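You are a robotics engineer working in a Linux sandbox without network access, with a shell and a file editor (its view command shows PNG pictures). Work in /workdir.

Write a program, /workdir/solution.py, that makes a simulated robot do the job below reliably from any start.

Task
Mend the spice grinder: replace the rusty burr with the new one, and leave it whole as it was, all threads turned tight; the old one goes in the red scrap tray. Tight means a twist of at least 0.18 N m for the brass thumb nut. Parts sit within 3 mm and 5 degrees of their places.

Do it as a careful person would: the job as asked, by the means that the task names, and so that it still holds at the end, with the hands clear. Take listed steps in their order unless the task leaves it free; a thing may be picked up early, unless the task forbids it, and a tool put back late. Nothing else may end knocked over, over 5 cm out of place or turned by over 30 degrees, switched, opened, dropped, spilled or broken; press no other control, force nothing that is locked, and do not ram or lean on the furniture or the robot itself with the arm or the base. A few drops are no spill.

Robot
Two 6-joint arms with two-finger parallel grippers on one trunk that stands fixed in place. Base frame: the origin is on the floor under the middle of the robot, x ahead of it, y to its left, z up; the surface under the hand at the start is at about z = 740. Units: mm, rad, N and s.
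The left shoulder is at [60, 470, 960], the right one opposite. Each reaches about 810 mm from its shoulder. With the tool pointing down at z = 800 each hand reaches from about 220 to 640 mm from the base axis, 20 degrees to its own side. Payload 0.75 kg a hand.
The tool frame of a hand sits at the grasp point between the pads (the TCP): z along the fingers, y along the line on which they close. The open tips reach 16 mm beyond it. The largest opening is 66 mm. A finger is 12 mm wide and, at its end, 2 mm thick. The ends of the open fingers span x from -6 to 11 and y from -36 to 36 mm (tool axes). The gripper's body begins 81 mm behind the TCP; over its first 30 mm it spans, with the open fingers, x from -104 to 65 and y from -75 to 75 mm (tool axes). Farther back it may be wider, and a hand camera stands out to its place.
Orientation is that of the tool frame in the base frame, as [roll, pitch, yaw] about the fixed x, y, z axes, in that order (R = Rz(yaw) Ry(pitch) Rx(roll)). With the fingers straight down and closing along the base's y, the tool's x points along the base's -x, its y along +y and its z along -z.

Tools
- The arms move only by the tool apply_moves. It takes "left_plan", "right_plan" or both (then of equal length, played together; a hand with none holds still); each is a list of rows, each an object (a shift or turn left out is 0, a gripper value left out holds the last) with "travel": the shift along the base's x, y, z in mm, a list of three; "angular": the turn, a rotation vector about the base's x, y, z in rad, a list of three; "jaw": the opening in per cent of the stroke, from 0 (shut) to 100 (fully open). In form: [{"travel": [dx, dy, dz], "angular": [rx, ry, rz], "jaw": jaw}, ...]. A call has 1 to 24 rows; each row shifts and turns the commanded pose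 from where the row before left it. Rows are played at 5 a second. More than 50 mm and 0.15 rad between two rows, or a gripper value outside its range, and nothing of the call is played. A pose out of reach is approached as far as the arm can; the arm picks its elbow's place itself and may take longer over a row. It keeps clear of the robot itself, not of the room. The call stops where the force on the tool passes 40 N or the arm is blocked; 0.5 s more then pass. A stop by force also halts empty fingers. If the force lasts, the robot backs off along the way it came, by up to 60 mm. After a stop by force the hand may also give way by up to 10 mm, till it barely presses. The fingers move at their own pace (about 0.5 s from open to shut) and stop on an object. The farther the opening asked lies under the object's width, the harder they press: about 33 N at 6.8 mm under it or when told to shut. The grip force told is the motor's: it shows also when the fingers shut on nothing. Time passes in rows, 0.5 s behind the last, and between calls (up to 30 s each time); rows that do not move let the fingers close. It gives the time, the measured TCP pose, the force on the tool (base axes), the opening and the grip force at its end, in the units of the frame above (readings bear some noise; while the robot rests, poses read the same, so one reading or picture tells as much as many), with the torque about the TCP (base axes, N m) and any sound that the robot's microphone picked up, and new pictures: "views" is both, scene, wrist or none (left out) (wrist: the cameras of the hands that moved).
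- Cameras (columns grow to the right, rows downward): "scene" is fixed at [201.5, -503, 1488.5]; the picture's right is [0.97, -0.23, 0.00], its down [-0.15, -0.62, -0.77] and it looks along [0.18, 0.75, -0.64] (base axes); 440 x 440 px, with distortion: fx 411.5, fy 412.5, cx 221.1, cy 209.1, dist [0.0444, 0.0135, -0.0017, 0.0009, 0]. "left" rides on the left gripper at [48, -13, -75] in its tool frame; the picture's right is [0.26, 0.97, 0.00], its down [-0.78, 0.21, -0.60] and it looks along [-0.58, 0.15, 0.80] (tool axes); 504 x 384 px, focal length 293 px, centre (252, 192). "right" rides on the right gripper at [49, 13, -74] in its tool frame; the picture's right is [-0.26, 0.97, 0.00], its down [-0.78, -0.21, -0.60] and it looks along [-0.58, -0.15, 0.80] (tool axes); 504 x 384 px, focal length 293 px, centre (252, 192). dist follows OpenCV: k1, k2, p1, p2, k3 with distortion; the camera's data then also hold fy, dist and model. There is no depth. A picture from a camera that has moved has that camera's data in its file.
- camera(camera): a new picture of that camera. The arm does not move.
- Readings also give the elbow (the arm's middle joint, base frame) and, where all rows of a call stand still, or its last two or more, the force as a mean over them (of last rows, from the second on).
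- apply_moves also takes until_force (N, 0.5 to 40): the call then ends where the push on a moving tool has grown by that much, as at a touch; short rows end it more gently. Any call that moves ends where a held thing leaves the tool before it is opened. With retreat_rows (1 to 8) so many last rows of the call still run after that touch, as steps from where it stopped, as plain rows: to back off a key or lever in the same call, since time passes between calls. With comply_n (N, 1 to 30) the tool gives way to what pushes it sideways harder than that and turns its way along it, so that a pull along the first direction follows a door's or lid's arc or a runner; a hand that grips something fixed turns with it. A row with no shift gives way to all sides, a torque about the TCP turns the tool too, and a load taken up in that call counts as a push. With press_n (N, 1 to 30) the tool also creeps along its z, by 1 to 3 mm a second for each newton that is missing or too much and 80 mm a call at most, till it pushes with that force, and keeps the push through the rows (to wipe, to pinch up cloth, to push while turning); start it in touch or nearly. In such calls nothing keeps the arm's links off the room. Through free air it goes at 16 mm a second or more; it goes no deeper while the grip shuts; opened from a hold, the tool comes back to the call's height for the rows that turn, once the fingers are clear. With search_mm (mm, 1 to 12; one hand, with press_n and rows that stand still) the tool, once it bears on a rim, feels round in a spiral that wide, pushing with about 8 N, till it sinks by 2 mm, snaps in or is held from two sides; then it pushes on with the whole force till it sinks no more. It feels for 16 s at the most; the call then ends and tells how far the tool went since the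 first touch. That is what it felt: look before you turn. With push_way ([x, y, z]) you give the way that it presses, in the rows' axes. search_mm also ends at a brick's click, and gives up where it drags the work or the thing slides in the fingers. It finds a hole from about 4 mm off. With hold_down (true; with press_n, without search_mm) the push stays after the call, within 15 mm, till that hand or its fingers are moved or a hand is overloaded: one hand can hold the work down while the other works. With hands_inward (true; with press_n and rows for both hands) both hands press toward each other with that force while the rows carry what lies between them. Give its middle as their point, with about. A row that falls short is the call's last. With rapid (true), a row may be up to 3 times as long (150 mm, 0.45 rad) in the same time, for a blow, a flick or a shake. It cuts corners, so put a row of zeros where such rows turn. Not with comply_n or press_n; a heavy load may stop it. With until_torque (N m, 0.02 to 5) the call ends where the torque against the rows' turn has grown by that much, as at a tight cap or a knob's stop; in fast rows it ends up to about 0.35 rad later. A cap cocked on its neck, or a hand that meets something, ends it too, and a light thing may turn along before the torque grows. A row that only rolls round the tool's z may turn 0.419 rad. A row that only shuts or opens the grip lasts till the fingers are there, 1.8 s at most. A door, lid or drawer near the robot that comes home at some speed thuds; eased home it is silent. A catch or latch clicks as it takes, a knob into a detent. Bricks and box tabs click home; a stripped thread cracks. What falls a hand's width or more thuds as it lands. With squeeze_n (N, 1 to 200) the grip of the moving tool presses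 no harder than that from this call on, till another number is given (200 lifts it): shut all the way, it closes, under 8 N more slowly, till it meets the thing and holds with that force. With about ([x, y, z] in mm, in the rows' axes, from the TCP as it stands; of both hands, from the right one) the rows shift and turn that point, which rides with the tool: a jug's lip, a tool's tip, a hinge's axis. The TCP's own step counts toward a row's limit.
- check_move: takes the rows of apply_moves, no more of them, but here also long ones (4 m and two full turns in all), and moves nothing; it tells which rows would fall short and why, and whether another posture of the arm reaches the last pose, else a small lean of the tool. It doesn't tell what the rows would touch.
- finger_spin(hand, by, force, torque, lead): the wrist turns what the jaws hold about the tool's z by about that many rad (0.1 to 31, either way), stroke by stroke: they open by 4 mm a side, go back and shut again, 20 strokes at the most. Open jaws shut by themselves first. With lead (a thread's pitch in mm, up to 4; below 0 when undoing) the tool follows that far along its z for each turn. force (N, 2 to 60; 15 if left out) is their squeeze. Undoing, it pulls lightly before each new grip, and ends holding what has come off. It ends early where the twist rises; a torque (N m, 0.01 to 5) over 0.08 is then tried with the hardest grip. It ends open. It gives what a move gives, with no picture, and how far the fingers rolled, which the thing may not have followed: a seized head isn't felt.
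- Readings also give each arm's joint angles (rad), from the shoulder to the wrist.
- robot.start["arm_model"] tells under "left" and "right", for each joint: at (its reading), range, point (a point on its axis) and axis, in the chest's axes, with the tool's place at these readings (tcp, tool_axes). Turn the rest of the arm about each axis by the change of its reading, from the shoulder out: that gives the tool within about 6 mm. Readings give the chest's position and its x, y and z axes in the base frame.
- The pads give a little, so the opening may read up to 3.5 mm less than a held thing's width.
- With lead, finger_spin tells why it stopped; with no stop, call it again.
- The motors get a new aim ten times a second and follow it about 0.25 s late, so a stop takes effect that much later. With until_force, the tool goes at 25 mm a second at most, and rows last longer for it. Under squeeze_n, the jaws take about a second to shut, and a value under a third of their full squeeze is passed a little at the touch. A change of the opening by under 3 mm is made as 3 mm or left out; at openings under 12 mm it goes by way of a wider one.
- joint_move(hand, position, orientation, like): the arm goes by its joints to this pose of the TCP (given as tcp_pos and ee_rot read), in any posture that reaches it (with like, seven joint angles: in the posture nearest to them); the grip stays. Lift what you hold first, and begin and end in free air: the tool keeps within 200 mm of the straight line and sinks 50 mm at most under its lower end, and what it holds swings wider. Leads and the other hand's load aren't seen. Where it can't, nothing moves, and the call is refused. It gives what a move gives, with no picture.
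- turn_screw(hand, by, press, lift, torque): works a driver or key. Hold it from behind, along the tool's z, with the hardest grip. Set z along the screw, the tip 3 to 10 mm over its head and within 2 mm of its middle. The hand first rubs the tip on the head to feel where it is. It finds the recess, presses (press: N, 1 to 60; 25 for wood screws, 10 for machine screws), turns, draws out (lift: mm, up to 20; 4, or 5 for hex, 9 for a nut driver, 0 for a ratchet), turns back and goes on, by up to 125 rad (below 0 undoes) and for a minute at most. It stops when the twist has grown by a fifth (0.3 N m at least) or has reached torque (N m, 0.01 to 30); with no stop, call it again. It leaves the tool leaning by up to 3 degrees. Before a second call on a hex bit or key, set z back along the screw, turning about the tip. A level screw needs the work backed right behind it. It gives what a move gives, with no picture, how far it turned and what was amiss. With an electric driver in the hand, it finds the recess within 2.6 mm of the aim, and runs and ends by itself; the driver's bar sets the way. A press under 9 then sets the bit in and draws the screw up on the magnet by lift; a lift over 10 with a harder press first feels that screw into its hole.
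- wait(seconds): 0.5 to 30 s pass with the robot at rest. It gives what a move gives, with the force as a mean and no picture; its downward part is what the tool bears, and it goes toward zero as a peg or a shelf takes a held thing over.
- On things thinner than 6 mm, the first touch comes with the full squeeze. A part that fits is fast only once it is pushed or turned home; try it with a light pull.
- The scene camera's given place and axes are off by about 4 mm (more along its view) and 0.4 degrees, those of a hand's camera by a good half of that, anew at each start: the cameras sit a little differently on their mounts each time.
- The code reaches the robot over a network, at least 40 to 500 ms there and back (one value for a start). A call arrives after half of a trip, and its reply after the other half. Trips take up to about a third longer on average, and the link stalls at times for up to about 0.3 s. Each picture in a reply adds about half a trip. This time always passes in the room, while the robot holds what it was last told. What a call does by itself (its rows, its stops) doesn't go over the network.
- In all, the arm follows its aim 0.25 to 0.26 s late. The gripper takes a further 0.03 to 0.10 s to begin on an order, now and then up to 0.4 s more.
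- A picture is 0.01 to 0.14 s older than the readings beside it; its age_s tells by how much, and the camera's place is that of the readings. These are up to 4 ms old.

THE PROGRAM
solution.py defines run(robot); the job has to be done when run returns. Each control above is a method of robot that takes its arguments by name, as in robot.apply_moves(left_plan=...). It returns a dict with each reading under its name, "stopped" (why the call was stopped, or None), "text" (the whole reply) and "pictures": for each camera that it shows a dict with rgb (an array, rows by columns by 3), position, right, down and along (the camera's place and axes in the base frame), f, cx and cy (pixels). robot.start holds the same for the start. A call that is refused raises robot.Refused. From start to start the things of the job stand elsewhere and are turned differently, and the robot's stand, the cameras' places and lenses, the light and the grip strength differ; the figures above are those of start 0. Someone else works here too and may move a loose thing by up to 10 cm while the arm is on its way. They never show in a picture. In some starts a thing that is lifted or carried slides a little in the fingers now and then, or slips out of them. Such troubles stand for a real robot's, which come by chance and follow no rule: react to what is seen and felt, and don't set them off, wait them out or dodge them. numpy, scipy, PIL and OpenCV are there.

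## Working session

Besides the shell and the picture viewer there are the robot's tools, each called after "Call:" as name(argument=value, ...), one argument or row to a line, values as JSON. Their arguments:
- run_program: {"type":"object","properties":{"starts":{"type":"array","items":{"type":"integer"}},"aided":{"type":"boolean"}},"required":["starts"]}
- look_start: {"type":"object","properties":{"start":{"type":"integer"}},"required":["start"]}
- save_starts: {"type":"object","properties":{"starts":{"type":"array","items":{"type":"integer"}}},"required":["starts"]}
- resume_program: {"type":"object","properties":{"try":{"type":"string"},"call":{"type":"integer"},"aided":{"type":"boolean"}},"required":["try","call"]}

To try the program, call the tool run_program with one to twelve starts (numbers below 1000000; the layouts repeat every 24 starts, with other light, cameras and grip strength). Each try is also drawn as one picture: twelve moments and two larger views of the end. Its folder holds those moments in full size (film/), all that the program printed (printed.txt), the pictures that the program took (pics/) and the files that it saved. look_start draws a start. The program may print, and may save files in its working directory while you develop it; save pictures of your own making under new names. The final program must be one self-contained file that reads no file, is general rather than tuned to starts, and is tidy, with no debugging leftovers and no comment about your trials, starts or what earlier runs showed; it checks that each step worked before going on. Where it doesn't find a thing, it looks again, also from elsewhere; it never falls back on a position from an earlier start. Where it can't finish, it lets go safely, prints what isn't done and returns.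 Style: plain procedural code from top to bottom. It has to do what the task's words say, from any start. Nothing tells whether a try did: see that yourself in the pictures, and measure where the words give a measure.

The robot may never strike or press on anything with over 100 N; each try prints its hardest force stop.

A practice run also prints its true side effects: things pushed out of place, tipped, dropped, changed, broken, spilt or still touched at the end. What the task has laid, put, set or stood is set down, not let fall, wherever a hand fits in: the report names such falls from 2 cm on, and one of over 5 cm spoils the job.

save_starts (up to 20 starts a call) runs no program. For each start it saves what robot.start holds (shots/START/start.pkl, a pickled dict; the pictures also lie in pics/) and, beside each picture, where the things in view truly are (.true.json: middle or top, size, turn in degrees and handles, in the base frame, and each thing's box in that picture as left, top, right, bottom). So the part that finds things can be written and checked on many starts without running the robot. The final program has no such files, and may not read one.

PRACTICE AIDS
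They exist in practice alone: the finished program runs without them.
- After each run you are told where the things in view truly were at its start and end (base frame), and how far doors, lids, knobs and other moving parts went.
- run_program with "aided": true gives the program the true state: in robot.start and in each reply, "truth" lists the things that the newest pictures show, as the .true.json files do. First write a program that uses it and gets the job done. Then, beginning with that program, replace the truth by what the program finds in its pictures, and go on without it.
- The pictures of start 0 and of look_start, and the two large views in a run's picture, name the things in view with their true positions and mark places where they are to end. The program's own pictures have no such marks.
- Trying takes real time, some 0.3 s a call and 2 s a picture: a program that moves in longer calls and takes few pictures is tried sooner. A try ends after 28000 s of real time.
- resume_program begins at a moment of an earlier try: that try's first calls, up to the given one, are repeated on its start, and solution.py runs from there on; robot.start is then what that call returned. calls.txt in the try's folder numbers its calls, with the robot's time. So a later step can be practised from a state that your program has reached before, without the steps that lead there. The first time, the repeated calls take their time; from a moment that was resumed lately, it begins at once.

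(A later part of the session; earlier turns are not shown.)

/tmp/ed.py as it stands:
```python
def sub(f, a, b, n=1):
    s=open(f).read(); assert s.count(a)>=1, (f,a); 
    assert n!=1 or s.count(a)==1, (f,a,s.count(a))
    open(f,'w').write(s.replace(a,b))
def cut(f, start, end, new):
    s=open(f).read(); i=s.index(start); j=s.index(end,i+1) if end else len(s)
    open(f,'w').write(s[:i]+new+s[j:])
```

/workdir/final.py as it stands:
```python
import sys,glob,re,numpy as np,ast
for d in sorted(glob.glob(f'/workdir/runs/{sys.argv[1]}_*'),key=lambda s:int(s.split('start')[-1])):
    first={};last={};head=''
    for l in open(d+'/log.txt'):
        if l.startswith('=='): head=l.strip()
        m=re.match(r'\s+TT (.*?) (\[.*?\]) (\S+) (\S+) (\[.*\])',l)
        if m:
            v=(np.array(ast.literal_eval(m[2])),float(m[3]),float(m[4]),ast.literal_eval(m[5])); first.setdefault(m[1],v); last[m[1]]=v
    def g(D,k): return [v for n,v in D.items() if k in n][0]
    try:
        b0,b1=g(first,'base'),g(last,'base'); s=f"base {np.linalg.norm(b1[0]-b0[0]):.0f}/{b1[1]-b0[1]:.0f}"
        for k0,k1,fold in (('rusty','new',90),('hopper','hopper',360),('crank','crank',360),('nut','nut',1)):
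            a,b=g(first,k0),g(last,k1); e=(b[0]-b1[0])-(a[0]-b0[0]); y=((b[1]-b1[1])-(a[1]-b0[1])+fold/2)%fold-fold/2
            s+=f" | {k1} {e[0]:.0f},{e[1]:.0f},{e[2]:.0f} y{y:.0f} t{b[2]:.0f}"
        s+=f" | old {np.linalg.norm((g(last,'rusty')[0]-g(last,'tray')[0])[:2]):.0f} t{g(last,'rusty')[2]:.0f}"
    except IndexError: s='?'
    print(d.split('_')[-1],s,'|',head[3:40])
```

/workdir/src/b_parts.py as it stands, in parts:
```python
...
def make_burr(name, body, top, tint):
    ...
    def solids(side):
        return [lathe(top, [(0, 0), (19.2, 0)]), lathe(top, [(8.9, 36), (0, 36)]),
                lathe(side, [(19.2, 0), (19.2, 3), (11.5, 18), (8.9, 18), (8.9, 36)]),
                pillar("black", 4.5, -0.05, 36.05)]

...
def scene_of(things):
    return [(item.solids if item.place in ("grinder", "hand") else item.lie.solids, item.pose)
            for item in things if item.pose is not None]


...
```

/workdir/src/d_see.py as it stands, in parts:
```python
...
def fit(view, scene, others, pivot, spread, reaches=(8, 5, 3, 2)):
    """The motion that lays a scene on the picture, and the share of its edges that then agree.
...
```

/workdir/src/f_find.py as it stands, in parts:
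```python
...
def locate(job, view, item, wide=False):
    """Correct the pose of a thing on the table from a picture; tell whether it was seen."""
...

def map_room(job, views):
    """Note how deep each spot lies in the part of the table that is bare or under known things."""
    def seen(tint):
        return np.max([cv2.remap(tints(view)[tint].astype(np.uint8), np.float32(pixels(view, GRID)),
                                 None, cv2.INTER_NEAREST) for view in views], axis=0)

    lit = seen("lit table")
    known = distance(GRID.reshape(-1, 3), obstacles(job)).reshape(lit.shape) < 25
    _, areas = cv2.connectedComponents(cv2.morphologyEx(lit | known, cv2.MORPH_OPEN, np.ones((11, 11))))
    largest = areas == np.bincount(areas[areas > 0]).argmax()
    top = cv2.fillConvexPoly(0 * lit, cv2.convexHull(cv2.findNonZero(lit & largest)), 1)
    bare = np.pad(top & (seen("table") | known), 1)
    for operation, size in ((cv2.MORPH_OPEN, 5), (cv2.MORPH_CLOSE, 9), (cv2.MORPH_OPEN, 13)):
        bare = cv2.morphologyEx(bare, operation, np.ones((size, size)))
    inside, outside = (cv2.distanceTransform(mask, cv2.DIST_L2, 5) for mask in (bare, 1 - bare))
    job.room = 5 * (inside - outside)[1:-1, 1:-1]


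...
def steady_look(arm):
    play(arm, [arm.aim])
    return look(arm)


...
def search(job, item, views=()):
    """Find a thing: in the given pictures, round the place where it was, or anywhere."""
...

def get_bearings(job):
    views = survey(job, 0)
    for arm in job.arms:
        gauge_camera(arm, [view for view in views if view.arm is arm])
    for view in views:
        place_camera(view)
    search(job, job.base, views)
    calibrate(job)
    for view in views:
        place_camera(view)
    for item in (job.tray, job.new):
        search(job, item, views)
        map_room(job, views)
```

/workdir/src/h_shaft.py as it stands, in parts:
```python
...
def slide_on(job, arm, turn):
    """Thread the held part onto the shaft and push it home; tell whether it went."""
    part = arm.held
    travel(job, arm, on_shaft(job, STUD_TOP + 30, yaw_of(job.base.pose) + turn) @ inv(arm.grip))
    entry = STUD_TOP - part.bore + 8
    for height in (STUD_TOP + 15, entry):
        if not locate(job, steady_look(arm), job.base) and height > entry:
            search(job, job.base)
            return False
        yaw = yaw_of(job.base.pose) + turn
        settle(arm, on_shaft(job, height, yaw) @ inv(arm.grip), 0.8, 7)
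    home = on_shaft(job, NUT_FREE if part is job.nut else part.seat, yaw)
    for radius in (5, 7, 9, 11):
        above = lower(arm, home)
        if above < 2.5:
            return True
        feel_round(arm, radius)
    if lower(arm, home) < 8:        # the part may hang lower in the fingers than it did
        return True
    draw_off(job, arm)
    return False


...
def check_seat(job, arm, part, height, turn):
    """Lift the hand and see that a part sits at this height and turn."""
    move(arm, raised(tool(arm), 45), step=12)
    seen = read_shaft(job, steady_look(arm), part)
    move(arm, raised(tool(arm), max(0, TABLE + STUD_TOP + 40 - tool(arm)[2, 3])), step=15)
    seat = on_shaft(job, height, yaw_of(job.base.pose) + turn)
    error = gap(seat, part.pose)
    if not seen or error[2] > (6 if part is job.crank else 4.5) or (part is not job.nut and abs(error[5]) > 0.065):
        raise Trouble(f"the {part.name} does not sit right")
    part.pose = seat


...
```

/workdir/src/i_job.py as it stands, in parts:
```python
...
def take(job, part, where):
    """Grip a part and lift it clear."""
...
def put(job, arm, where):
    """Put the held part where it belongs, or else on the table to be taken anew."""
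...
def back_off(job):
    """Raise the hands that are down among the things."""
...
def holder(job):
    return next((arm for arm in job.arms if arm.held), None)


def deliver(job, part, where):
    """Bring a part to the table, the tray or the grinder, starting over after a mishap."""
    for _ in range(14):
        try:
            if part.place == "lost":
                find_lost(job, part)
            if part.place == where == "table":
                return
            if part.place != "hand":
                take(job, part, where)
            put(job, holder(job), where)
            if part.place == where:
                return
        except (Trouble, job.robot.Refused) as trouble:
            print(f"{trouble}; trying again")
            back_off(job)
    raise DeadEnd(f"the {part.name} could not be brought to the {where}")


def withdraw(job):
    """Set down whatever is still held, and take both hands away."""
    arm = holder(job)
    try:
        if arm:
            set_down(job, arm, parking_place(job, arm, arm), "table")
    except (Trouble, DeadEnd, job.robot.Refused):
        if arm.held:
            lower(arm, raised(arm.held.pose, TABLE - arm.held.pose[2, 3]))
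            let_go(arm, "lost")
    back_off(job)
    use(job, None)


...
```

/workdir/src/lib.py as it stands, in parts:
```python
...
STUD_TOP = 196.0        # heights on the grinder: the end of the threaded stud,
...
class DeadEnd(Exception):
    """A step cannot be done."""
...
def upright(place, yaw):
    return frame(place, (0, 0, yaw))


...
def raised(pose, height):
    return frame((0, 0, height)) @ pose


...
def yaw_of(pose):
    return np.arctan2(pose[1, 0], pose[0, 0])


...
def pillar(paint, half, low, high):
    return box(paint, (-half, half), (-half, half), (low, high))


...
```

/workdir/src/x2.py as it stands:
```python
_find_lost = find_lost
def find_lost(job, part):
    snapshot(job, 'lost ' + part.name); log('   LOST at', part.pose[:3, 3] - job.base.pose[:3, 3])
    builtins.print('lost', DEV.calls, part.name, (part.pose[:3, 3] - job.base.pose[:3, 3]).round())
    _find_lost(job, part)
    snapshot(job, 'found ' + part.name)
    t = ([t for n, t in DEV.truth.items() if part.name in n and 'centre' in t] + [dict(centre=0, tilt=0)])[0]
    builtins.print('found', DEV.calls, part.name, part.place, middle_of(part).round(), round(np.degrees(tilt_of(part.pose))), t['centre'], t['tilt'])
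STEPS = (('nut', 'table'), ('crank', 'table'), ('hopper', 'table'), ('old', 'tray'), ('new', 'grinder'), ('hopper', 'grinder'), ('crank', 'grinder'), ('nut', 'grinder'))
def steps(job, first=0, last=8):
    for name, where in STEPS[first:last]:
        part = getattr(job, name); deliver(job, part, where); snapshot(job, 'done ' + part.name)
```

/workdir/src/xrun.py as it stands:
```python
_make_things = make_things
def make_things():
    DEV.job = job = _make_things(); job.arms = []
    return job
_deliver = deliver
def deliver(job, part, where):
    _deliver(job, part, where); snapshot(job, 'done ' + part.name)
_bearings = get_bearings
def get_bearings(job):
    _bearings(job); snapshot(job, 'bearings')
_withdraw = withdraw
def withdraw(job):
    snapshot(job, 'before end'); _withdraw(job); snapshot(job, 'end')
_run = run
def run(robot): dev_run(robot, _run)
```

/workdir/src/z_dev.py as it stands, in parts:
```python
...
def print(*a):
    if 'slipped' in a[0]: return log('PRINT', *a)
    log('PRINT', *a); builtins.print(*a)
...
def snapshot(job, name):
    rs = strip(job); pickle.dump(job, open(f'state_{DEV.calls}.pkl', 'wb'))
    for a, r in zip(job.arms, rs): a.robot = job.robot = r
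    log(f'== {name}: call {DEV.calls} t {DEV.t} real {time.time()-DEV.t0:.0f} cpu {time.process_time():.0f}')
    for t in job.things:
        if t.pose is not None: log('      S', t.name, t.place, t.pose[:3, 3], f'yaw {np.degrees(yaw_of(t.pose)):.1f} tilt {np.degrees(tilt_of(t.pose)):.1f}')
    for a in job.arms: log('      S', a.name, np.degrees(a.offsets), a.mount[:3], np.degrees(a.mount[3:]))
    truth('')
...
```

```bash
cd /workdir/src; cat > /tmp/p1.py <<'E'
exec(open('/tmp/ed.py').read())
sub('h_shaft.py','''    entry = STUD_TOP - part.bore + 8
    for height in (STUD_TOP + 15, entry):
        if not locate(job, steady_look(arm), job.base) and height > entry:
            search(job, job.base)
            return False
''','''    entry = STUD_TOP - part.bore + 8
    for height in (STUD_TOP + 15, entry):
        view = steady_look(arm)
        if not locate(job, view, job.base) and height > entry:
            search(job, job.base)
            return False
        if part is job.new:         # the round neck may have rolled between the pads
            motion, _ = fit(view, scene_of([part]), [], raised(part.pose, part.high[2]),
                            (2, 2, 1, 0.01, 0.01, 0.15), (4, 3, 2, 2))
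            arm.grip = arm.grip @ upright((0, 0, 0), 0.4 * yaw_of(motion))
''')
sub('h_shaft.py','''    if not seen or error[2] > (6 if part is job.crank else 4.5) or (part is not job.nut and abs(error[5]) > 0.065):
''','''    askew = part.folds <= 2 and abs(error[5]) > 0.065
    if not seen or askew or error[2] > (6 if part is job.crank else 4.5):
''')
sub('b_parts.py','pillar("black", 4.5, -0.05, 36.05)','pillar("black", 4.35, -0.05, 36.05)')
cut('i_job.py','def deliver','def withdraw','''def persist(job, tries, step, *what):
    """Do a step, starting it over after a mishap."""
    for _ in range(tries):
        try:
            if step(job, *what):
                return
        except (Trouble, job.robot.Refused) as trouble:
            print(f"{trouble}; trying again")
            back_off(job)
    raise DeadEnd(f"{tries} tries were of no avail")


def deliver(job, part, where):
    """Bring a part to the table, the tray or the grinder, or nearer; tell whether it is there."""
    if part.place == "lost":
        find_lost(job, part)
    if not part.place == where == "table":
        if part.place != "hand":
            take(job, part, where)
        put(job, holder(job), where)
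    return part.place == where


''')
sub('i_job.py','''        get_bearings(job)
        while steps:
            deliver(job, *steps[0])
''','''        persist(job, 3, get_bearings)
        while steps:
            persist(job, 14, deliver, *steps[0])
''')
sub('f_find.py','''        map_room(job, views)
''','''        map_room(job, views)
    return True
''')
sub('xrun.py','''    _deliver(job, part, where); snapshot(job, 'done ' + part.name)
''','''    ok = _deliver(job, part, where)
    if ok: snapshot(job, 'done ' + part.name)
    return ok
''')
sub('xrun.py',"snapshot(job, 'bearings')","snapshot(job, 'bearings'); return True")
sub('x2.py',"deliver(job, part, where); snapshot","persist(job, 14, deliver, part, where); snapshot")
E
python3 /tmp/p1.py; ./build.sh x2.py xrun.py; cat xdrop.py
```

```text
def body(robot):
    job = fresh(robot); get_bearings(job); snapshot(job, 'bearings')
    rng = np.random.default_rng(int(job.base.pose[0, 3] * 100)); DEV.armed = False
    def hook(n, k):
        import sys
        names = []; f = sys._getframe()
        while f: names.append(f.f_code.co_name); f = f.f_back
        arm = [a for a in job.arms if a.held and a.name + '_plan' in k]
        if not (DEV.armed and n == 'apply_moves' and arm and 'travel' in names): return False
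        rows = k[arm[0].name + '_plan']
        if len(rows) < 8: return False
        i = int(rng.integers(2, len(rows) - 3)); rows[i]['jaw'] = 100 * (arm[0].width + 10) / 66; rows[i + 2]['jaw'] = 0; del rows[i + 3:]
        DEV.armed = False
        return True
    DEV.hook = hook
    for name, where in STEPS:
        part = getattr(job, name); DEV.armed = True
        try: deliver(job, part, where)
        except DeadEnd as e:
            t = [t for n, t in DEV.truth.items() if part.name in n and 'centre' in t][0]
            builtins.print('DEAD', DEV.calls, e, np.array(t['centre']) - job.base.pose[:3, 3], t['tilt']); snapshot(job, 'dead')
            if where == 'grinder' or part.place != 'lost': break
        snapshot(job, 'done ' + part.name)
    use(job, None)
def run(robot): dev_run(robot, body)
```

```bash
cd /workdir; ls; wc -l src/*.py; cat src/build.sh; cat src/xrun.py; cat src/x2.py | head -50
```

```text
__pycache__
crop.py
dev
extract.py
extract2.py
extract3.py
final.py
inhand.py
lg.sh
mont.py
off.py
ov.py
ov0.py
pics
resid.py
runs
scale.py
shots
solution.py
src
src_v1
src_v2
src_v3
start0
tbl.py
   226 src/a_geo.py
   127 src/b_parts.py
   206 src/c_arm.py
   201 src/d_see.py
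    99 src/e_plan.py
   322 src/f_find.py
   201 src/g_hand.py
   178 src/h_shaft.py
   106 src/i_job.py
  1666 src/lib.py
     3 src/x1.py
    12 src/x2.py
    24 src/x3.py
    27 src/x4.py
    22 src/x5.py
    25 src/xdrop.py
     4 src/xfull.py
    17 src/xrun.py
   107 src/z_dev.py
  3573 total
#!/bin/bash
cd /workdir/src; cat [a-y]_*.py > lib.py; if [ -n "$1" ]; then cat lib.py z_dev.py "$@" > ../solution.py; else cp lib.py ../solution.py; fi; python3 -m pyflakes ../solution.py 2>/dev/null; python3 -m py_compile ../solution.py
_make_things = make_things
def make_things():
    DEV.job = job = _make_things(); job.arms = []
    return job
_deliver = deliver
def deliver(job, part, where):
    ok = _deliver(job, part, where)
    if ok: snapshot(job, 'done ' + part.name)
    return ok
_bearings = get_bearings
def get_bearings(job):
    _bearings(job); snapshot(job, 'bearings'); return True
_withdraw = withdraw
def withdraw(job):
    snapshot(job, 'before end'); _withdraw(job); snapshot(job, 'end')
_run = run
def run(robot): dev_run(robot, _run)
_find_lost = find_lost
def find_lost(job, part):
    snapshot(job, 'lost ' + part.name); log('   LOST at', part.pose[:3, 3] - job.base.pose[:3, 3])
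    builtins.print('lost', DEV.calls, part.name, (part.pose[:3, 3] - job.base.pose[:3, 3]).round())
    _find_lost(job, part)
    snapshot(job, 'found ' + part.name)
    t = ([t for n, t in DEV.truth.items() if part.name in n and 'centre' in t] + [dict(centre=0, tilt=0)])[0]
    builtins.print('found', DEV.calls, part.name, part.place, middle_of(part).round(), round(np.degrees(tilt_of(part.pose))), t['centre'], t['tilt'])
STEPS = (('nut', 'table'), ('crank', 'table'), ('hopper', 'table'), ('old', 'tray'), ('new', 'grinder'), ('hopper', 'grinder'), ('crank', 'grinder'), ('nut', 'grinder'))
def steps(job, first=0, last=8):
    for name, where in STEPS[first:last]:
        part = getattr(job, name); persist(job, 14, deliver, part, where); snapshot(job, 'done ' + part.name)
```

```bash
cd /workdir/src; cat i_job.py h_shaft.py
```

```text
# ---------------------------------------------------------------- the job

def find_lost(job, part):
    """Look for a part that is not where it should be: on the shaft if it was over it."""
    if norm(part.pose[:2, 3] - job.base.pose[:2, 3]) < 20 and tilt_of(part.pose) < 0.5:
        view = look_at(job, job.main, middle_of(job.base), 130)
        if view and read_shaft(job, view, part):
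            return
    search(job, part)
    part.place = "table"


def take(job, part, where):
    """Grip a part and lift it clear."""
    arm = reach_for(job, part, where)
    mounted = part.place == "grinder"
    if mounted and part is job.nut:
        unscrew(job, arm)
    else:
        close_on(arm, part)
    if mounted:
        draw_off(job, arm)
    else:
        move(arm, raised(tool(arm), 30), step=10)


def put(job, arm, where):
    """Put the held part where it belongs, or else on the table to be taken anew."""
    if where == "tray":
        put_in_tray(job, arm)
    if where == "grinder":
        mount(job, arm)
    if arm.held:
        taker = nearest_arm(job, job.tray.pose[:3, 3]) if where == "tray" else job.main
        set_down(job, arm, parking_place(job, arm, taker), "table")


def back_off(job):
    """Raise the hands that are down among the things."""
    for arm in job.arms:
        if not arm.held and arm.width < 30:
            set_jaw(arm, 40)
        height = tool(arm)[2, 3]
        if height < TABLE + 250:
            move(arm, raised(tool(arm), min(110, TABLE + 260 - height)), step=15)


def holder(job):
    return next((arm for arm in job.arms if arm.held), None)


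def persist(job, tries, step, *what):
    """Do a step, starting it over after a mishap."""
    for _ in range(tries):
        try:
            if step(job, *what):
                return
        except (Trouble, job.robot.Refused) as trouble:
            print(f"{trouble}; trying again")
            back_off(job)
    raise DeadEnd(f"{tries} tries were of no avail")


def deliver(job, part, where):
    """Bring a part to the table, the tray or the grinder, or nearer; tell whether it is there."""
    if part.place == "lost":
        find_lost(job, part)
    if not part.place == where == "table":
        if part.place != "hand":
            take(job, part, where)
        put(job, holder(job), where)
    return part.place == where


def withdraw(job):
    """Set down whatever is still held, and take both hands away."""
    arm = holder(job)
    try:
        if arm:
            set_down(job, arm, parking_place(job, arm, arm), "table")
    except (Trouble, DeadEnd, job.robot.Refused):
        if arm.held:
            lower(arm, raised(arm.held.pose, TABLE - arm.held.pose[2, 3]))
            let_go(arm, "lost")
    back_off(job)
    use(job, None)


def run(robot):
    job = make_things()
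    job.robot, job.arms = robot, [make_arm(robot, name) for name in ("left", "right")]
    steps = [(job.nut, "table"), (job.crank, "table"), (job.hopper, "table"), (job.old, "tray"),
             (job.new, "grinder"), (job.hopper, "grinder"), (job.crank, "grinder"), (job.nut, "grinder")]
    try:
        persist(job, 3, get_bearings)
        while steps:
            persist(job, 14, deliver, *steps[0])
            steps.pop(0)
    except (Trouble, DeadEnd, robot.Refused) as trouble:
        print(f"Giving up: {trouble}.")
    for part, where in steps:
        print(f"Not done: bringing the {part.name} to the {where}.")
    try:
        withdraw(job)
    except (Trouble, robot.Refused) as trouble:
        print(f"Not done: taking the hands away; {trouble}.")
# ---------------------------------------------------------------- work on the shaft

def height_of(part):
    return part.pose[2, 3] - TABLE


def on_shaft(job, height, yaw):
    """An upright pose on the shaft's axis."""
    return upright(carry(job.base.pose, (0, 0, height)), yaw)


def draw_off(job, arm):
    """Lift the held part straight up and off the shaft."""
    part = arm.held
    yaw = yaw_of(part.pose)
    for height in (STUD_TOP - part.bore + 4, STUD_TOP + 20):
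        for _ in range(6):
            if height_of(part) > height - 4:
                break
            move(arm, on_shaft(job, height, yaw) @ inv(arm.grip), step=5, until_force=14)
        else:
            lower(arm, on_shaft(job, part.seat, yaw))
            let_go(arm, "lost")
            raise Trouble(f"the {part.name} sticks on the shaft")


def feel_round(arm, radius):
    """Lead the part round in a widening spiral while it bears lightly on the shaft."""
    rows = np.arange(22)
    radii = radius * np.minimum(1, 0.3 + rows / 22)
    shifts = ring(radii, min(0, arm.force[2] - 4) * 1.5, rows * np.pi / 4)
    play(arm, [frame(shift) @ arm.aim for shift in shifts] + [arm.aim] * 2)


def slide_on(job, arm, turn):
    """Thread the held part onto the shaft and push it home; tell whether it went."""
    part = arm.held
    travel(job, arm, on_shaft(job, STUD_TOP + 30, yaw_of(job.base.pose) + turn) @ inv(arm.grip))
    entry = STUD_TOP - part.bore + 8
    for height in (STUD_TOP + 15, entry):
        view = steady_look(arm)
        if not locate(job, view, job.base) and height > entry:
            search(job, job.base)
            return False
        if part is job.new:         # the round neck may have rolled between the pads
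            motion, _ = fit(view, scene_of([part]), [], raised(part.pose, part.high[2]),
                            (2, 2, 1, 0.01, 0.01, 0.15), (4, 3, 2, 2))
            arm.grip = arm.grip @ upright((0, 0, 0), 0.4 * yaw_of(motion))
        yaw = yaw_of(job.base.pose) + turn
        settle(arm, on_shaft(job, height, yaw) @ inv(arm.grip), 0.8, 7)
    home = on_shaft(job, NUT_FREE if part is job.nut else part.seat, yaw)
    for radius in (5, 7, 9, 11):
        above = lower(arm, home)
        if above < 2.5:
            return True
        feel_round(arm, radius)
    if lower(arm, home) < 8:        # the part may hang lower in the fingers than it did
        return True
    draw_off(job, arm)
    return False


def read_shaft(job, view, part):
    """Measure how high and how turned a part sits on the shaft; tell whether it is seen there."""
    turn = yaw_of(part.pose) - yaw_of(job.base.pose)
    part.place, part.lie = "grinder", part.lies[0]
    part.pose = on_shaft(job, part.seat, yaw_of(part.pose))
    locate(job, view, job.base)
    tries = []
    for height in {part.seat, part.seat + 6, part.seat + 11, max(part.seat, SHOULDER - part.bore)}:
        pose = on_shaft(job, height, yaw_of(job.base.pose) + turn)
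        motion, share = fit(view, [(part.solids, pose)], rest_of(job, [part]), pose,
                            (0.5, 0.5, 2, 0.01, 0.1 if part is job.crank else 0.01, 0.1))
        tries.append((share, motion @ pose))
    share, pose = max(tries, key=lambda one: one[0])
    part.pose = on_shaft(job, pose[2, 3] - TABLE, yaw_of(pose))
    if share < 0.3:
        part.place = "lost"
    return share >= 0.3


def roll(arm, angle, pace=0.41, **options):
    """Turn the tool about its own axis; angles above zero screw in."""
    turns = np.linspace(0, angle, int(abs(angle) / pace) + 2)[1:]
    play(arm, [arm.aim @ frame(turn=(0, 0, turn)) for turn in turns], **options)


def regrip_nut(job, arm, wrist, height):
    """Open, swing the wrist to an angle, centre the fingers on the nut and close again."""
    def grasp():
        place = carry(job.nut.pose, job.nut.lie.handle)
        return pointing_down(place, yaw_of(tool(arm)) + np.pi) @ frame(-np.array(job.nut.lie.pad))

    if arm.held:
        let_go(arm, "grinder")
    job.nut.pose = raised(job.base.pose, height)
    for _ in range(3):
        if tool(arm)[2, 3] < grasp()[2, 3] - 2:     # the fingertips have to pass over the crank
            move(arm, raised(grasp(), 2), step=4)
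    roll(arm, arm.angles[5] - wrist)
    locate(job, steady_look(arm), job.base)
    settle(arm, grasp(), 1.3)
    close_on(arm, job.nut)


def unscrew(job, arm):
    """Turn the nut till it can be lifted."""
    height = height_of(job.nut)
    for stroke in range(15):
        regrip_nut(job, arm, -SWING / 2, height)
        if stroke or height < NUT_FREE - 1.2:
            roll(arm, -SWING)
            height = min(height + PITCH * SWING / (2 * np.pi), NUT_FREE)
        if height > NUT_FREE - 1.2:
            before = tool(arm)
            move(arm, raised(before, 7), step=2)
            if tool(arm)[2, 3] > before[2, 3] + 3.5:
                return
            move(arm, raised(before, -2), step=2)
    let_go(arm, "grinder")
    raise Trouble("the thumb nut does not come off")


def feels_tight(arm):
    """Turn on in small steps; tell whether the twist has reached its mark twice running."""
    twists = [0]
    for _ in range(6):
        roll(arm, 0.05)
        twists.append(arm.moment[2])
        if min(twists[-2:]) > TWIST:
            return True
    return False


def tighten(job, arm):
    """Run the nut down its thread till it is tight."""
    height, tight = NUT_FREE, False
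    for _ in range(16):
        regrip_nut(job, arm, SWING / 2, height)
        roll(arm, SWING, 0.41 if height > job.nut.seat + 2 else 0.17, until_torque=0.2)
        height = max(height - PITCH * (SWING / 2 - arm.angles[5]) / (2 * np.pi), job.nut.seat)
        tight = (arm.stopped or arm.moment[2] > 0.2) and feels_tight(arm)
        if tight:
            break
    let_go(arm, "grinder")
    if not tight or height > job.nut.seat + 2.5:
        raise Trouble("the thumb nut does not run down tight")


def check_seat(job, arm, part, height, turn):
    """Lift the hand and see that a part sits at this height and turn."""
    move(arm, raised(tool(arm), 45), step=12)
    seen = read_shaft(job, steady_look(arm), part)
    move(arm, raised(tool(arm), max(0, TABLE + STUD_TOP + 40 - tool(arm)[2, 3])), step=15)
    seat = on_shaft(job, height, yaw_of(job.base.pose) + turn)
    error = gap(seat, part.pose)
    askew = part.folds <= 2 and abs(error[5]) > 0.065
    if not seen or askew or error[2] > (6 if part is job.crank else 4.5):
        raise Trouble(f"the {part.name} does not sit right")
    part.pose = seat


def mount(job, arm):
    """Put the held part in its seat, if it is held fit for that, and see that it sits right."""
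    part = arm.held
    cost, seat = best_place(job, arm, part, arm.grip, "grinder")
    if cost > 6:
        return
    turn = yaw_of(seat) - yaw_of(job.base.pose)
    if not slide_on(job, arm, turn):
        return
    let_go(arm, "grinder")
    if part is job.nut:
        check_seat(job, arm, part, NUT_FREE, turn)
        tighten(job, reach_for(job, part, "table"))
    check_seat(job, arm, part, part.seat, turn)
```

Call:
run_program(
  starts=[36,37,39,40,41,42,43,44,45,46,47,48],
  aided=true,
)

```text
start 36: the program ran to its end; ended at 1019 s after 562 calls; force stops 0; side effects: none; picture: runs/026_start36/film.png
truly, at the start (base frame, mm): spice grinder base middle [448.0, 149.0, 838.0], turned -90.0 degrees; new burr middle [401.0, 10.0, 758.0], turned -31.0 degrees; copper hopper middle [448.0, 149.0, 876.0], turned -90.0 degrees; grinder crank middle [448.0, 105.0, 933.0], turned -90.0 degrees; brass thumb nut middle [448.0, 149.0, 934.0], turned -90.0 degrees; rusty burr middle [448.0, 149.0, 858.0], turned -90.0 degrees; scrap top [470.0, -120.0, 744.0], turned -90.0 degrees; red scrap tray middle [470.0, -120.0, 755.0], turned -90.0 degrees
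truly, at the end (base frame, mm): spice grinder base middle [448.0, 149.0, 838.0], turned -90.0 degrees; new burr middle [448.0, 149.0, 858.0], turned -1.0 degrees; copper hopper middle [447.0, 149.0, 876.0], turned -90.0 degrees; grinder crank middle [448.0, 106.0, 933.0], turned -91.0 degrees; brass thumb nut middle [448.0, 149.0, 934.0], turned -64.0 degrees; rusty burr middle [470.0, -122.0, 762.0], turned -114.0 degrees; scrap top [470.0, -120.0, 744.0], turned -90.0 degrees

start 37: the program ran to its end; ended at 1258 s after 609 calls; force stops 0; side effects: none; picture: runs/026_start37/film.png
truly, at the start (base frame, mm): spice grinder base middle [389.0, 151.0, 838.0], turned -20.0 degrees; new burr middle [571.0, -123.0, 758.0], turned 47.0 degrees; copper hopper middle [389.0, 151.0, 876.0], turned -20.0 degrees; grinder crank middle [430.0, 136.0, 933.0], turned -20.0 degrees; brass thumb nut middle [389.0, 151.0, 934.0], turned -20.0 degrees; rusty burr middle [389.0, 151.0, 858.0], turned -20.0 degrees; scrap top [470.0, -270.0, 744.0], turned -90.0 degrees; leaflet middle [681.0, 147.0, 873.0], turned -90.0 degrees
truly, at the end (base frame, mm): spice grinder base middle [383.0, 149.0, 838.0], turned -25.0 degrees; new burr middle [383.0, 149.0, 858.0], turned 65.0 degrees; copper hopper middle [382.0, 149.0, 876.0], turned -26.0 degrees; grinder crank middle [422.0, 131.0, 933.0], turned -25.0 degrees; brass thumb nut middle [383.0, 149.0, 934.0], turned -130.0 degrees; rusty burr middle [469.0, -272.0, 762.0], turned 179.0 degrees; scrap top [470.0, -270.0, 744.0], turned -90.0 degrees
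the crank does not sit right; trying again

start 39: the program ran to its end; ended at 1310 s after 561 calls; force stops 0; side effects: none; picture: runs/026_start39/film.png
truly, at the start (base frame, mm): spice grinder base middle [420.0, 157.0, 838.0], turned -137.0 degrees; new burr middle [319.0, 20.0, 758.0], turned -77.0 degrees; copper hopper middle [420.0, 157.0, 876.0], turned -137.0 degrees; grinder crank middle [387.0, 127.0, 933.0], turned -137.0 degrees; brass thumb nut middle [420.0, 157.0, 934.0], turned -137.0 degrees; rusty burr middle [420.0, 157.0, 858.0], turned -137.0 degrees; scrap top [520.0, -120.0, 744.0], turned -90.0 degrees; red scrap tray middle [520.0, -120.0, 755.0], turned -90.0 degrees
truly, at the end (base frame, mm): spice grinder base middle [420.0, 157.0, 838.0], turned -137.0 degrees; new burr middle [419.0, 157.0, 858.0], turned -48.0 degrees; copper hopper middle [420.0, 158.0, 876.0], turned -138.0 degrees; grinder crank middle [388.0, 128.0, 933.0], turned -138.0 degrees; brass thumb nut middle [420.0, 157.0, 934.0], turned -172.0 degrees; rusty burr middle [523.0, -121.0, 762.0], turned 91.0 degrees; scrap top [520.0, -120.0, 744.0], turned -90.0 degrees
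the crank does not sit right; trying again

start 40: the simulator could not run this start; take another

start 41: the program did not end by itself; ended at 717 s after 434 calls; force stops 0; side effects: sg nut is still touched; picture: runs/026_start41/film.png
truly, at the start (base frame, mm): spice grinder base middle [484.0, 281.0, 838.0], turned -18.0 degrees; new burr middle [420.0, -74.0, 758.0], turned 92.0 degrees; copper hopper middle [484.0, 281.0, 876.0], turned -18.0 degrees; grinder crank middle [526.0, 267.0, 933.0], turned -18.0 degrees; brass thumb nut middle [484.0, 281.0, 934.0], turned -18.0 degrees; rusty burr middle [484.0, 281.0, 858.0], turned -18.0 degrees; scrap top [411.0, 69.0, 744.0], turned -103.0 degrees
truly, at the end (base frame, mm): spice grinder base middle [484.0, 281.0, 838.0], turned -18.0 degrees; new burr middle [484.0, 281.0, 858.0], turned 161.0 degrees; copper hopper middle [484.0, 281.0, 876.0], turned -18.0 degrees; grinder crank middle [528.0, 267.0, 930.0], turned -18.0 degrees; brass thumb nut middle [484.0, 281.0, 940.0], turned 99.0 degrees; rusty burr middle [408.0, 69.0, 762.0], turned -44.0 degrees; scrap top [411.0, 69.0, 744.0], turned -103.0 degrees; red scrap tray middle [411.0, 69.0, 755.0], turned -103.0 degrees; leaflet middle [782.0, 190.0, 873.0], turned -103.0 degrees

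start 42: the program ran to its end; ended at 1043 s after 560 calls; force stops 0; side effects: none; picture: runs/026_start42/film.png
truly, at the start (base frame, mm): spice grinder base middle [434.0, 86.0, 838.0], turned -122.0 degrees; new burr middle [536.0, -54.0, 758.0], turned 108.0 degrees; copper hopper middle [434.0, 86.0, 876.0], turned -122.0 degrees; grinder crank middle [411.0, 49.0, 933.0], turned -122.0 degrees; brass thumb nut middle [434.0, 86.0, 934.0], turned -122.0 degrees; rusty burr middle [434.0, 86.0, 858.0], turned -122.0 degrees; scrap top [520.0, -220.0, 744.0], turned -90.0 degrees; red scrap tray middle [520.0, -220.0, 755.0], turned -90.0 degrees
truly, at the end (base frame, mm): spice grinder base middle [434.0, 86.0, 838.0], turned -122.0 degrees; new burr middle [434.0, 87.0, 858.0], turned 61.0 degrees; copper hopper middle [433.0, 87.0, 876.0], turned -121.0 degrees; grinder crank middle [411.0, 50.0, 933.0], turned -122.0 degrees; brass thumb nut middle [434.0, 86.0, 934.0], turned -87.0 degrees; rusty burr middle [519.0, -219.0, 762.0], turned -180.0 degrees; scrap top [520.0, -220.0, 744.0], turned -90.0 degrees

start 43: the program ran to its end; ended at 1011 s after 521 calls; force stops 0; side effects: none; picture: runs/026_start43/film.png
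truly, at the start (base frame, mm): spice grinder base middle [538.0, 287.0, 838.0], turned -124.0 degrees; new burr middle [481.0, 137.0, 758.0], turned -91.0 degrees; copper hopper middle [538.0, 287.0, 876.0], turned -124.0 degrees; grinder crank middle [514.0, 251.0, 933.0], turned -124.0 degrees; brass thumb nut middle [538.0, 287.0, 934.0], turned -124.0 degrees; rusty burr middle [538.0, 287.0, 858.0], turned -124.0 degrees; scrap top [506.0, -1.0, 744.0], turned 7.0 degrees
truly, at the end (base frame, mm): spice grinder base middle [538.0, 287.0, 838.0], turned -124.0 degrees; new burr middle [538.0, 287.0, 858.0], turned -33.0 degrees; copper hopper middle [539.0, 287.0, 876.0], turned -124.0 degrees; grinder crank middle [514.0, 251.0, 933.0], turned -125.0 degrees; brass thumb nut middle [538.0, 287.0, 934.0], turned 160.0 degrees; rusty burr middle [508.0, -4.0, 762.0], turned -143.0 degrees; scrap top [506.0, -1.0, 744.0], turned 7.0 degrees

start 44: the program ran to its end; ended at 1130 s after 583 calls; force stops 0; side effects: none; picture: runs/026_start44/film.png
truly, at the start (base frame, mm): spice grinder base middle [396.0, 62.0, 838.0], turned -142.0 degrees; new burr middle [537.0, -82.0, 758.0], turned -112.0 degrees; copper hopper middle [396.0, 62.0, 876.0], turned -142.0 degrees; grinder crank middle [362.0, 35.0, 933.0], turned -142.0 degrees; brass thumb nut middle [396.0, 62.0, 934.0], turned -142.0 degrees; rusty burr middle [396.0, 62.0, 858.0], turned -142.0 degrees; scrap top [463.0, -229.0, 744.0], turned 98.0 degrees; red scrap tray middle [463.0, -229.0, 755.0], turned 98.0 degrees
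truly, at the end (base frame, mm): spice grinder base middle [396.0, 62.0, 838.0], turned -142.0 degrees; new burr middle [397.0, 62.0, 858.0], turned -144.0 degrees; copper hopper middle [397.0, 62.0, 876.0], turned -142.0 degrees; grinder crank middle [362.0, 36.0, 933.0], turned -143.0 degrees; brass thumb nut middle [396.0, 62.0, 934.0], turned -115.0 degrees; rusty burr middle [461.0, -230.0, 762.0], turned -172.0 degrees; scrap top [463.0, -229.0, 744.0], turned 98.0 degrees

start 45: the simulator could not run this start; take another

start 46: the program ran to its end; ended at 1003 s after 523 calls; force stops 0; side effects: none; picture: runs/026_start46/film.png
truly, at the start (base frame, mm): spice grinder base middle [431.0, 102.0, 838.0], turned -139.0 degrees; new burr middle [471.0, -51.0, 758.0], turned -178.0 degrees; copper hopper middle [431.0, 102.0, 876.0], turned -139.0 degrees; grinder crank middle [398.0, 73.0, 933.0], turned -139.0 degrees; brass thumb nut middle [431.0, 102.0, 934.0], turned -139.0 degrees; rusty burr middle [431.0, 102.0, 858.0], turned -139.0 degrees; scrap top [570.0, -170.0, 744.0], turned -90.0 degrees
truly, at the end (base frame, mm): spice grinder base middle [431.0, 102.0, 838.0], turned -139.0 degrees; new burr middle [432.0, 102.0, 858.0], turned -140.0 degrees; copper hopper middle [432.0, 102.0, 876.0], turned -139.0 degrees; grinder crank middle [399.0, 74.0, 933.0], turned -139.0 degrees; brass thumb nut middle [431.0, 102.0, 934.0], turned -104.0 degrees; rusty burr middle [568.0, -171.0, 762.0], turned -88.0 degrees; scrap top [570.0, -170.0, 744.0], turned -90.0 degrees

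start 47: the program ran to its end; ended at 952 s after 515 calls; force stops 0; side effects: none; picture: runs/026_start47/film.png
truly, at the start (base frame, mm): spice grinder base middle [486.0, 253.0, 838.0], turned -90.0 degrees; new burr middle [377.0, 128.0, 758.0], turned -81.0 degrees; copper hopper middle [486.0, 253.0, 876.0], turned -90.0 degrees; grinder crank middle [486.0, 209.0, 933.0], turned -90.0 degrees; brass thumb nut middle [486.0, 253.0, 934.0], turned -90.0 degrees; rusty burr middle [486.0, 253.0, 858.0], turned -90.0 degrees; scrap top [336.0, -3.0, 744.0], turned -130.0 degrees
truly, at the end (base frame, mm): spice grinder base middle [485.0, 252.0, 838.0], turned -90.0 degrees; new burr middle [485.0, 253.0, 858.0], turned -90.0 degrees; copper hopper middle [485.0, 252.0, 876.0], turned -90.0 degrees; grinder crank middle [485.0, 209.0, 933.0], turned -91.0 degrees; brass thumb nut middle [485.0, 252.0, 934.0], turned -106.0 degrees; rusty burr middle [335.0, -4.0, 762.0], turned -131.0 degrees; scrap top [336.0, -3.0, 744.0], turned -130.0 degrees

start 48: the program ran to its end; ended at 1478 s after 706 calls; force stops 0; side effects: none; picture: runs/026_start48/film.png
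truly, at the start (base frame, mm): spice grinder base middle [362.0, 90.0, 838.0], turned -132.0 degrees; new burr middle [557.0, 253.0, 758.0], turned 128.0 degrees; copper hopper middle [362.0, 90.0, 876.0], turned -132.0 degrees; grinder crank middle [333.0, 58.0, 933.0], turned -132.0 degrees; brass thumb nut middle [362.0, 90.0, 934.0], turned -132.0 degrees; rusty burr middle [362.0, 90.0, 858.0], turned -132.0 degrees; scrap top [544.0, 2.0, 744.0], turned 86.0 degrees; red scrap tray middle [544.0, 2.0, 755.0], turned 86.0 degrees
truly, at the end (base frame, mm): spice grinder base middle [362.0, 90.0, 838.0], turned -132.0 degrees; new burr middle [362.0, 90.0, 858.0], turned 138.0 degrees; copper hopper middle [361.0, 90.0, 876.0], turned -132.0 degrees; grinder crank middle [333.0, 58.0, 933.0], turned -133.0 degrees; brass thumb nut middle [362.0, 90.0, 934.0], turned 120.0 degrees; rusty burr middle [541.0, -1.0, 762.0], turned 145.0 degrees; scrap top [544.0, 2.0, 744.0], turned 86.0 degrees
lost 327 hopper [ 82. 388.  74.]
found 340 hopper table [451. 530. 776.] 0 [455.0, 530.0, 776.0] 0
lost 441 thumb nut [ 40. 131. 173.]
found 454 thumb nut table [416. 261. 750.] 180 [419.0, 263.0, 750.0] 174
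the fingers did not get round the thumb nut; trying again
lost 489 thumb nut [ 55. 168.  18.]
found 503 thumb nut table [416. 261. 750.] 180 [419.0, 263.0, 750.0] 174
lost 549 thumb nut [ 57. 267.  14.]
found 563 thumb nut table [421. 366. 753.] 90 [424.0, 365.0, 753.0] 90
```

```bash
cd /workdir; ls runs | grep 026; python3 final.py 026; ls runs/026_start41 runs/026_start40 runs/026_start45 2>&1 | head -60; tail -5 runs/026_start41/printed.txt; tail -5 runs/026_start41/calls.txt | cut -c1-300; tail -20 runs/026_start41/log.txt | cut -c1-250
```

```text
026_start36
026_start37
026_start39
026_start40
026_start41
026_start42
026_start43
026_start44
026_start45
026_start46
026_start47
026_start48
start36 base 0/0 | new 0,0,0 y-1 t0 | hopper -1,0,0 y0 t0 | crank 0,1,0 y-1 t0 | nut 0,0,0 y0 t0 | old 2 t0 | end: call 562 t 1018.6 real 1829 cpu 
start37 base 6/-5 | new 0,0,0 y0 t0 | hopper -1,0,0 y-1 t0 | crank -2,-3,0 y0 t0 | nut 0,0,0 y0 t0 | old 2 t0 | end: call 609 t 1258.2 real 2068 cpu 
start39 base 0/0 | new -1,0,0 y-1 t0 | hopper 0,1,0 y-1 t0 | crank 1,1,0 y-1 t0 | nut 0,0,0 y0 t0 | old 3 t0 | end: call 561 t 1309.5 real 2066 cpu 
start40 base 0/0 | new 0,0,0 y0 t0 | hopper 0,0,0 y0 t0 | crank 1,-3,-2 y0 t13 | nut -169,-4,-184 y0 t0 | old 2 t0 | done crank: call 412 t 675.5 real 981
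start41 base 0/0 | new 0,0,0 y-1 t0 | hopper 0,0,0 y0 t0 | crank 2,0,-3 y0 t10 | nut -12,171,-184 y0 t0 | old 3 t0 | done crank: call 387 t 658.9 real 634
start42 base 0/0 | new 0,1,0 y3 t0 | hopper -1,1,0 y1 t0 | crank 0,1,0 y0 t0 | nut 0,0,0 y0 t0 | old 1 t0 | end: call 560 t 1043.3 real 1854 cpu 
start43 base 0/0 | new 0,0,0 y1 t0 | hopper 1,0,0 y0 t0 | crank 0,0,0 y-1 t0 | nut 0,0,0 y0 t0 | old 4 t0 | end: call 521 t 1010.5 real 1809 cpu 
start44 base 0/0 | new 1,0,0 y-2 t0 | hopper 1,0,0 y0 t0 | crank 0,1,0 y-1 t0 | nut 0,0,0 y0 t0 | old 2 t0 | end: call 583 t 1130.3 real 1917 cpu 
start45 base 0/0 | new 0,1,0 y0 t0 | hopper 0,1,0 y-1 t0 | crank -1,0,-3 y-1 t7 | nut 6,207,-184 y0 t0 | old 1 t0 | done crank: call 366 t 613.4 real 933
start46 base 0/0 | new 1,0,0 y-1 t0 | hopper 1,0,0 y0 t0 | crank 1,1,0 y0 t0 | nut 0,0,0 y0 t0 | old 2 t0 | end: call 523 t 1003.1 real 1842 cpu 
start47 base 1/0 | new 0,1,0 y0 t0 | hopper 0,0,0 y0 t0 | crank 0,1,0 y-1 t0 | nut 0,0,0 y0 t0 | old 1 t0 | end: call 515 t 951.5 real 1761 cpu 1
start48 base 0/0 | new 0,0,0 y0 t0 | hopper -1,0,0 y0 t0 | crank 0,0,0 y-1 t0 | nut 0,0,0 y0 t0 | old 4 t0 | end: call 706 t 1477.5 real 2186 cpu 
runs/026_start40:
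log.txt
pics
printed.txt
solution.py
state_168.pkl
state_198.pkl
state_222.pkl
state_271.pkl
state_337.pkl
state_376.pkl
state_412.pkl
state_72.pkl

runs/026_start41:
calls.txt
film
film.png
log.txt
pics
printed.txt
solution.py
state_177.pkl
state_199.pkl
state_224.pkl
state_248.pkl
state_311.pkl
state_345.pkl
state_387.pkl
state_67.pkl

runs/026_start45:
log.txt
pics
printed.txt
solution.py
state_168.pkl
state_189.pkl
state_208.pkl
state_259.pkl
state_298.pkl
state_338.pkl
state_366.pkl
state_74.pkl
430 709.7 s apply_moves
431 709.8 s camera
432 711.6 s apply_moves
433 713.4 s apply_moves
434 716.6 s apply_moves
 417  696.0 l steady_look/check_seat [482.5 275.6 990.1] q5 0.13 w 45.6 F [-0.4 -0.9 -1.3] M [ 1 -2 -1] sl [  3 -28 -18  -2 -17  -3] 
       fit 418 ['grinder'] share 0.49 moved [-0.  -0.   0.4] [ 0.  -0.   0.1]
       fit 418 ['thumb nut'] share 0.60 moved [-0.3  0.2  5.2] [-0.   0.2 -5. ]
       fit 418 ['thumb nut'] share 0.70 moved [ 0.5  0.6 -3.1] [-0.   0.1 -0. ]
       fit 418 ['thumb nut'] share 0.64 moved [0.1 0.4 0.9] [-0.2  0.3  0.2]
 419  697.9 l check_seat/mount [482.8 275.3 990.5] q5 0.13 w 45.6 F [-0.1  0.4 -1.3] M [-1 -3  3] sl [  3 -29 -15  -2 -19  -4] 
 420  699.1 l set_jaw/reach_for [482.3 274.9 991.8] q5 0.13 w 51.8 F [-0.4  0.4 -0.6] M [-2 -7  0] sl [  2 -27 -14  -4 -22  -4] 
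 421  700.2 l travel/reach_for [ 485.5  274.9 1003.6] q5 0.12 w 51.8 F [-0.2  0.5 -1.5] M [1 1 2] sl [  1 -31 -17  -5 -17 -10] 
 422  701.0 l reset_aim/reach_for [ 486.   275.1 1000.8] q5 0.12 w 51.8 F [ 0.3 -0.2  0.8] M [ 2 -1 -1] sl [ 0 -8  3  1 -3  4] 
 423  701.9 l steady_look/reach_for [ 485.8  275.3 1000.2] q5 0.12 w 51.8 F [-0.3 -0.6 -0.1] M [1 0 3] sl [ 0 -9  2  1 -3  4] 
       fit 424 ['grinder'] share 0.55 moved [ 0.2 -0.   0.6] [ 0.  -0.1  0.1]
 425  703.8 l reach_for/mount [483.2 275.6 971.2] q5 0.12 w 51.8 F [ 2.2 -1.6  1.8] M [ 2  1 -3] sl [ -1 -16  -2   4  -1   3] 
 426  705.4 l reach_for/mount [484.6 275.3 951.6] q5 0.12 w 51.8 F [ 0.1 -0.9  0.5] M [ 1  4 -4] sl [-1 -7  0  4 -4  0] 
 427  706.2 l steady_look/reach_for [484.5 275.3 951.3] q5 0.12 w 51.8 F [1.1 0.3 1. ] M [-1 -1 -4] sl [-1 -8  1  4 -6  0] 
       fit 428 ['grinder'] share 0.48 moved [-0.9  0.2  0.6] [ 0.1 -0.3  0. ]
 429  708.9 l roll/regrip_nut [483.8 274.9 948.1] q5 2.58 w 51.8 F [-0.9  0.8  0.5] M [ 5  3 -2] sl [ -1 -14   0   0  -6  14] 
 430  709.7 l steady_look/regrip_nut [483.8 274.9 948. ] q5 2.59 w 51.8 F [ 0.3 -0.2  1.1] M [ 4  3 -5] sl [ -1 -14   0   0  -6   9] 
       fit 431 ['grinder'] share 0.61 moved [-0.  -1.   0.6] [ 0.4 -0.1  0.1]
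 432  711.6 l nudge/settle [485.6 275.1 947.9] q5 2.60 w 51.8 F [-0.7 -0.2 -0.5] M [-1 -1 -2] sl [  0 -22  -8   0  -1   1] 
 433  713.4 l set_jaw/close_on [485.4 274.4 948. ] q5 2.60 w 25.4 F [-0.6 -0.8 -0.4] M [5 0 3] sl [ -1 -21  -9  -1   1   1] 
```

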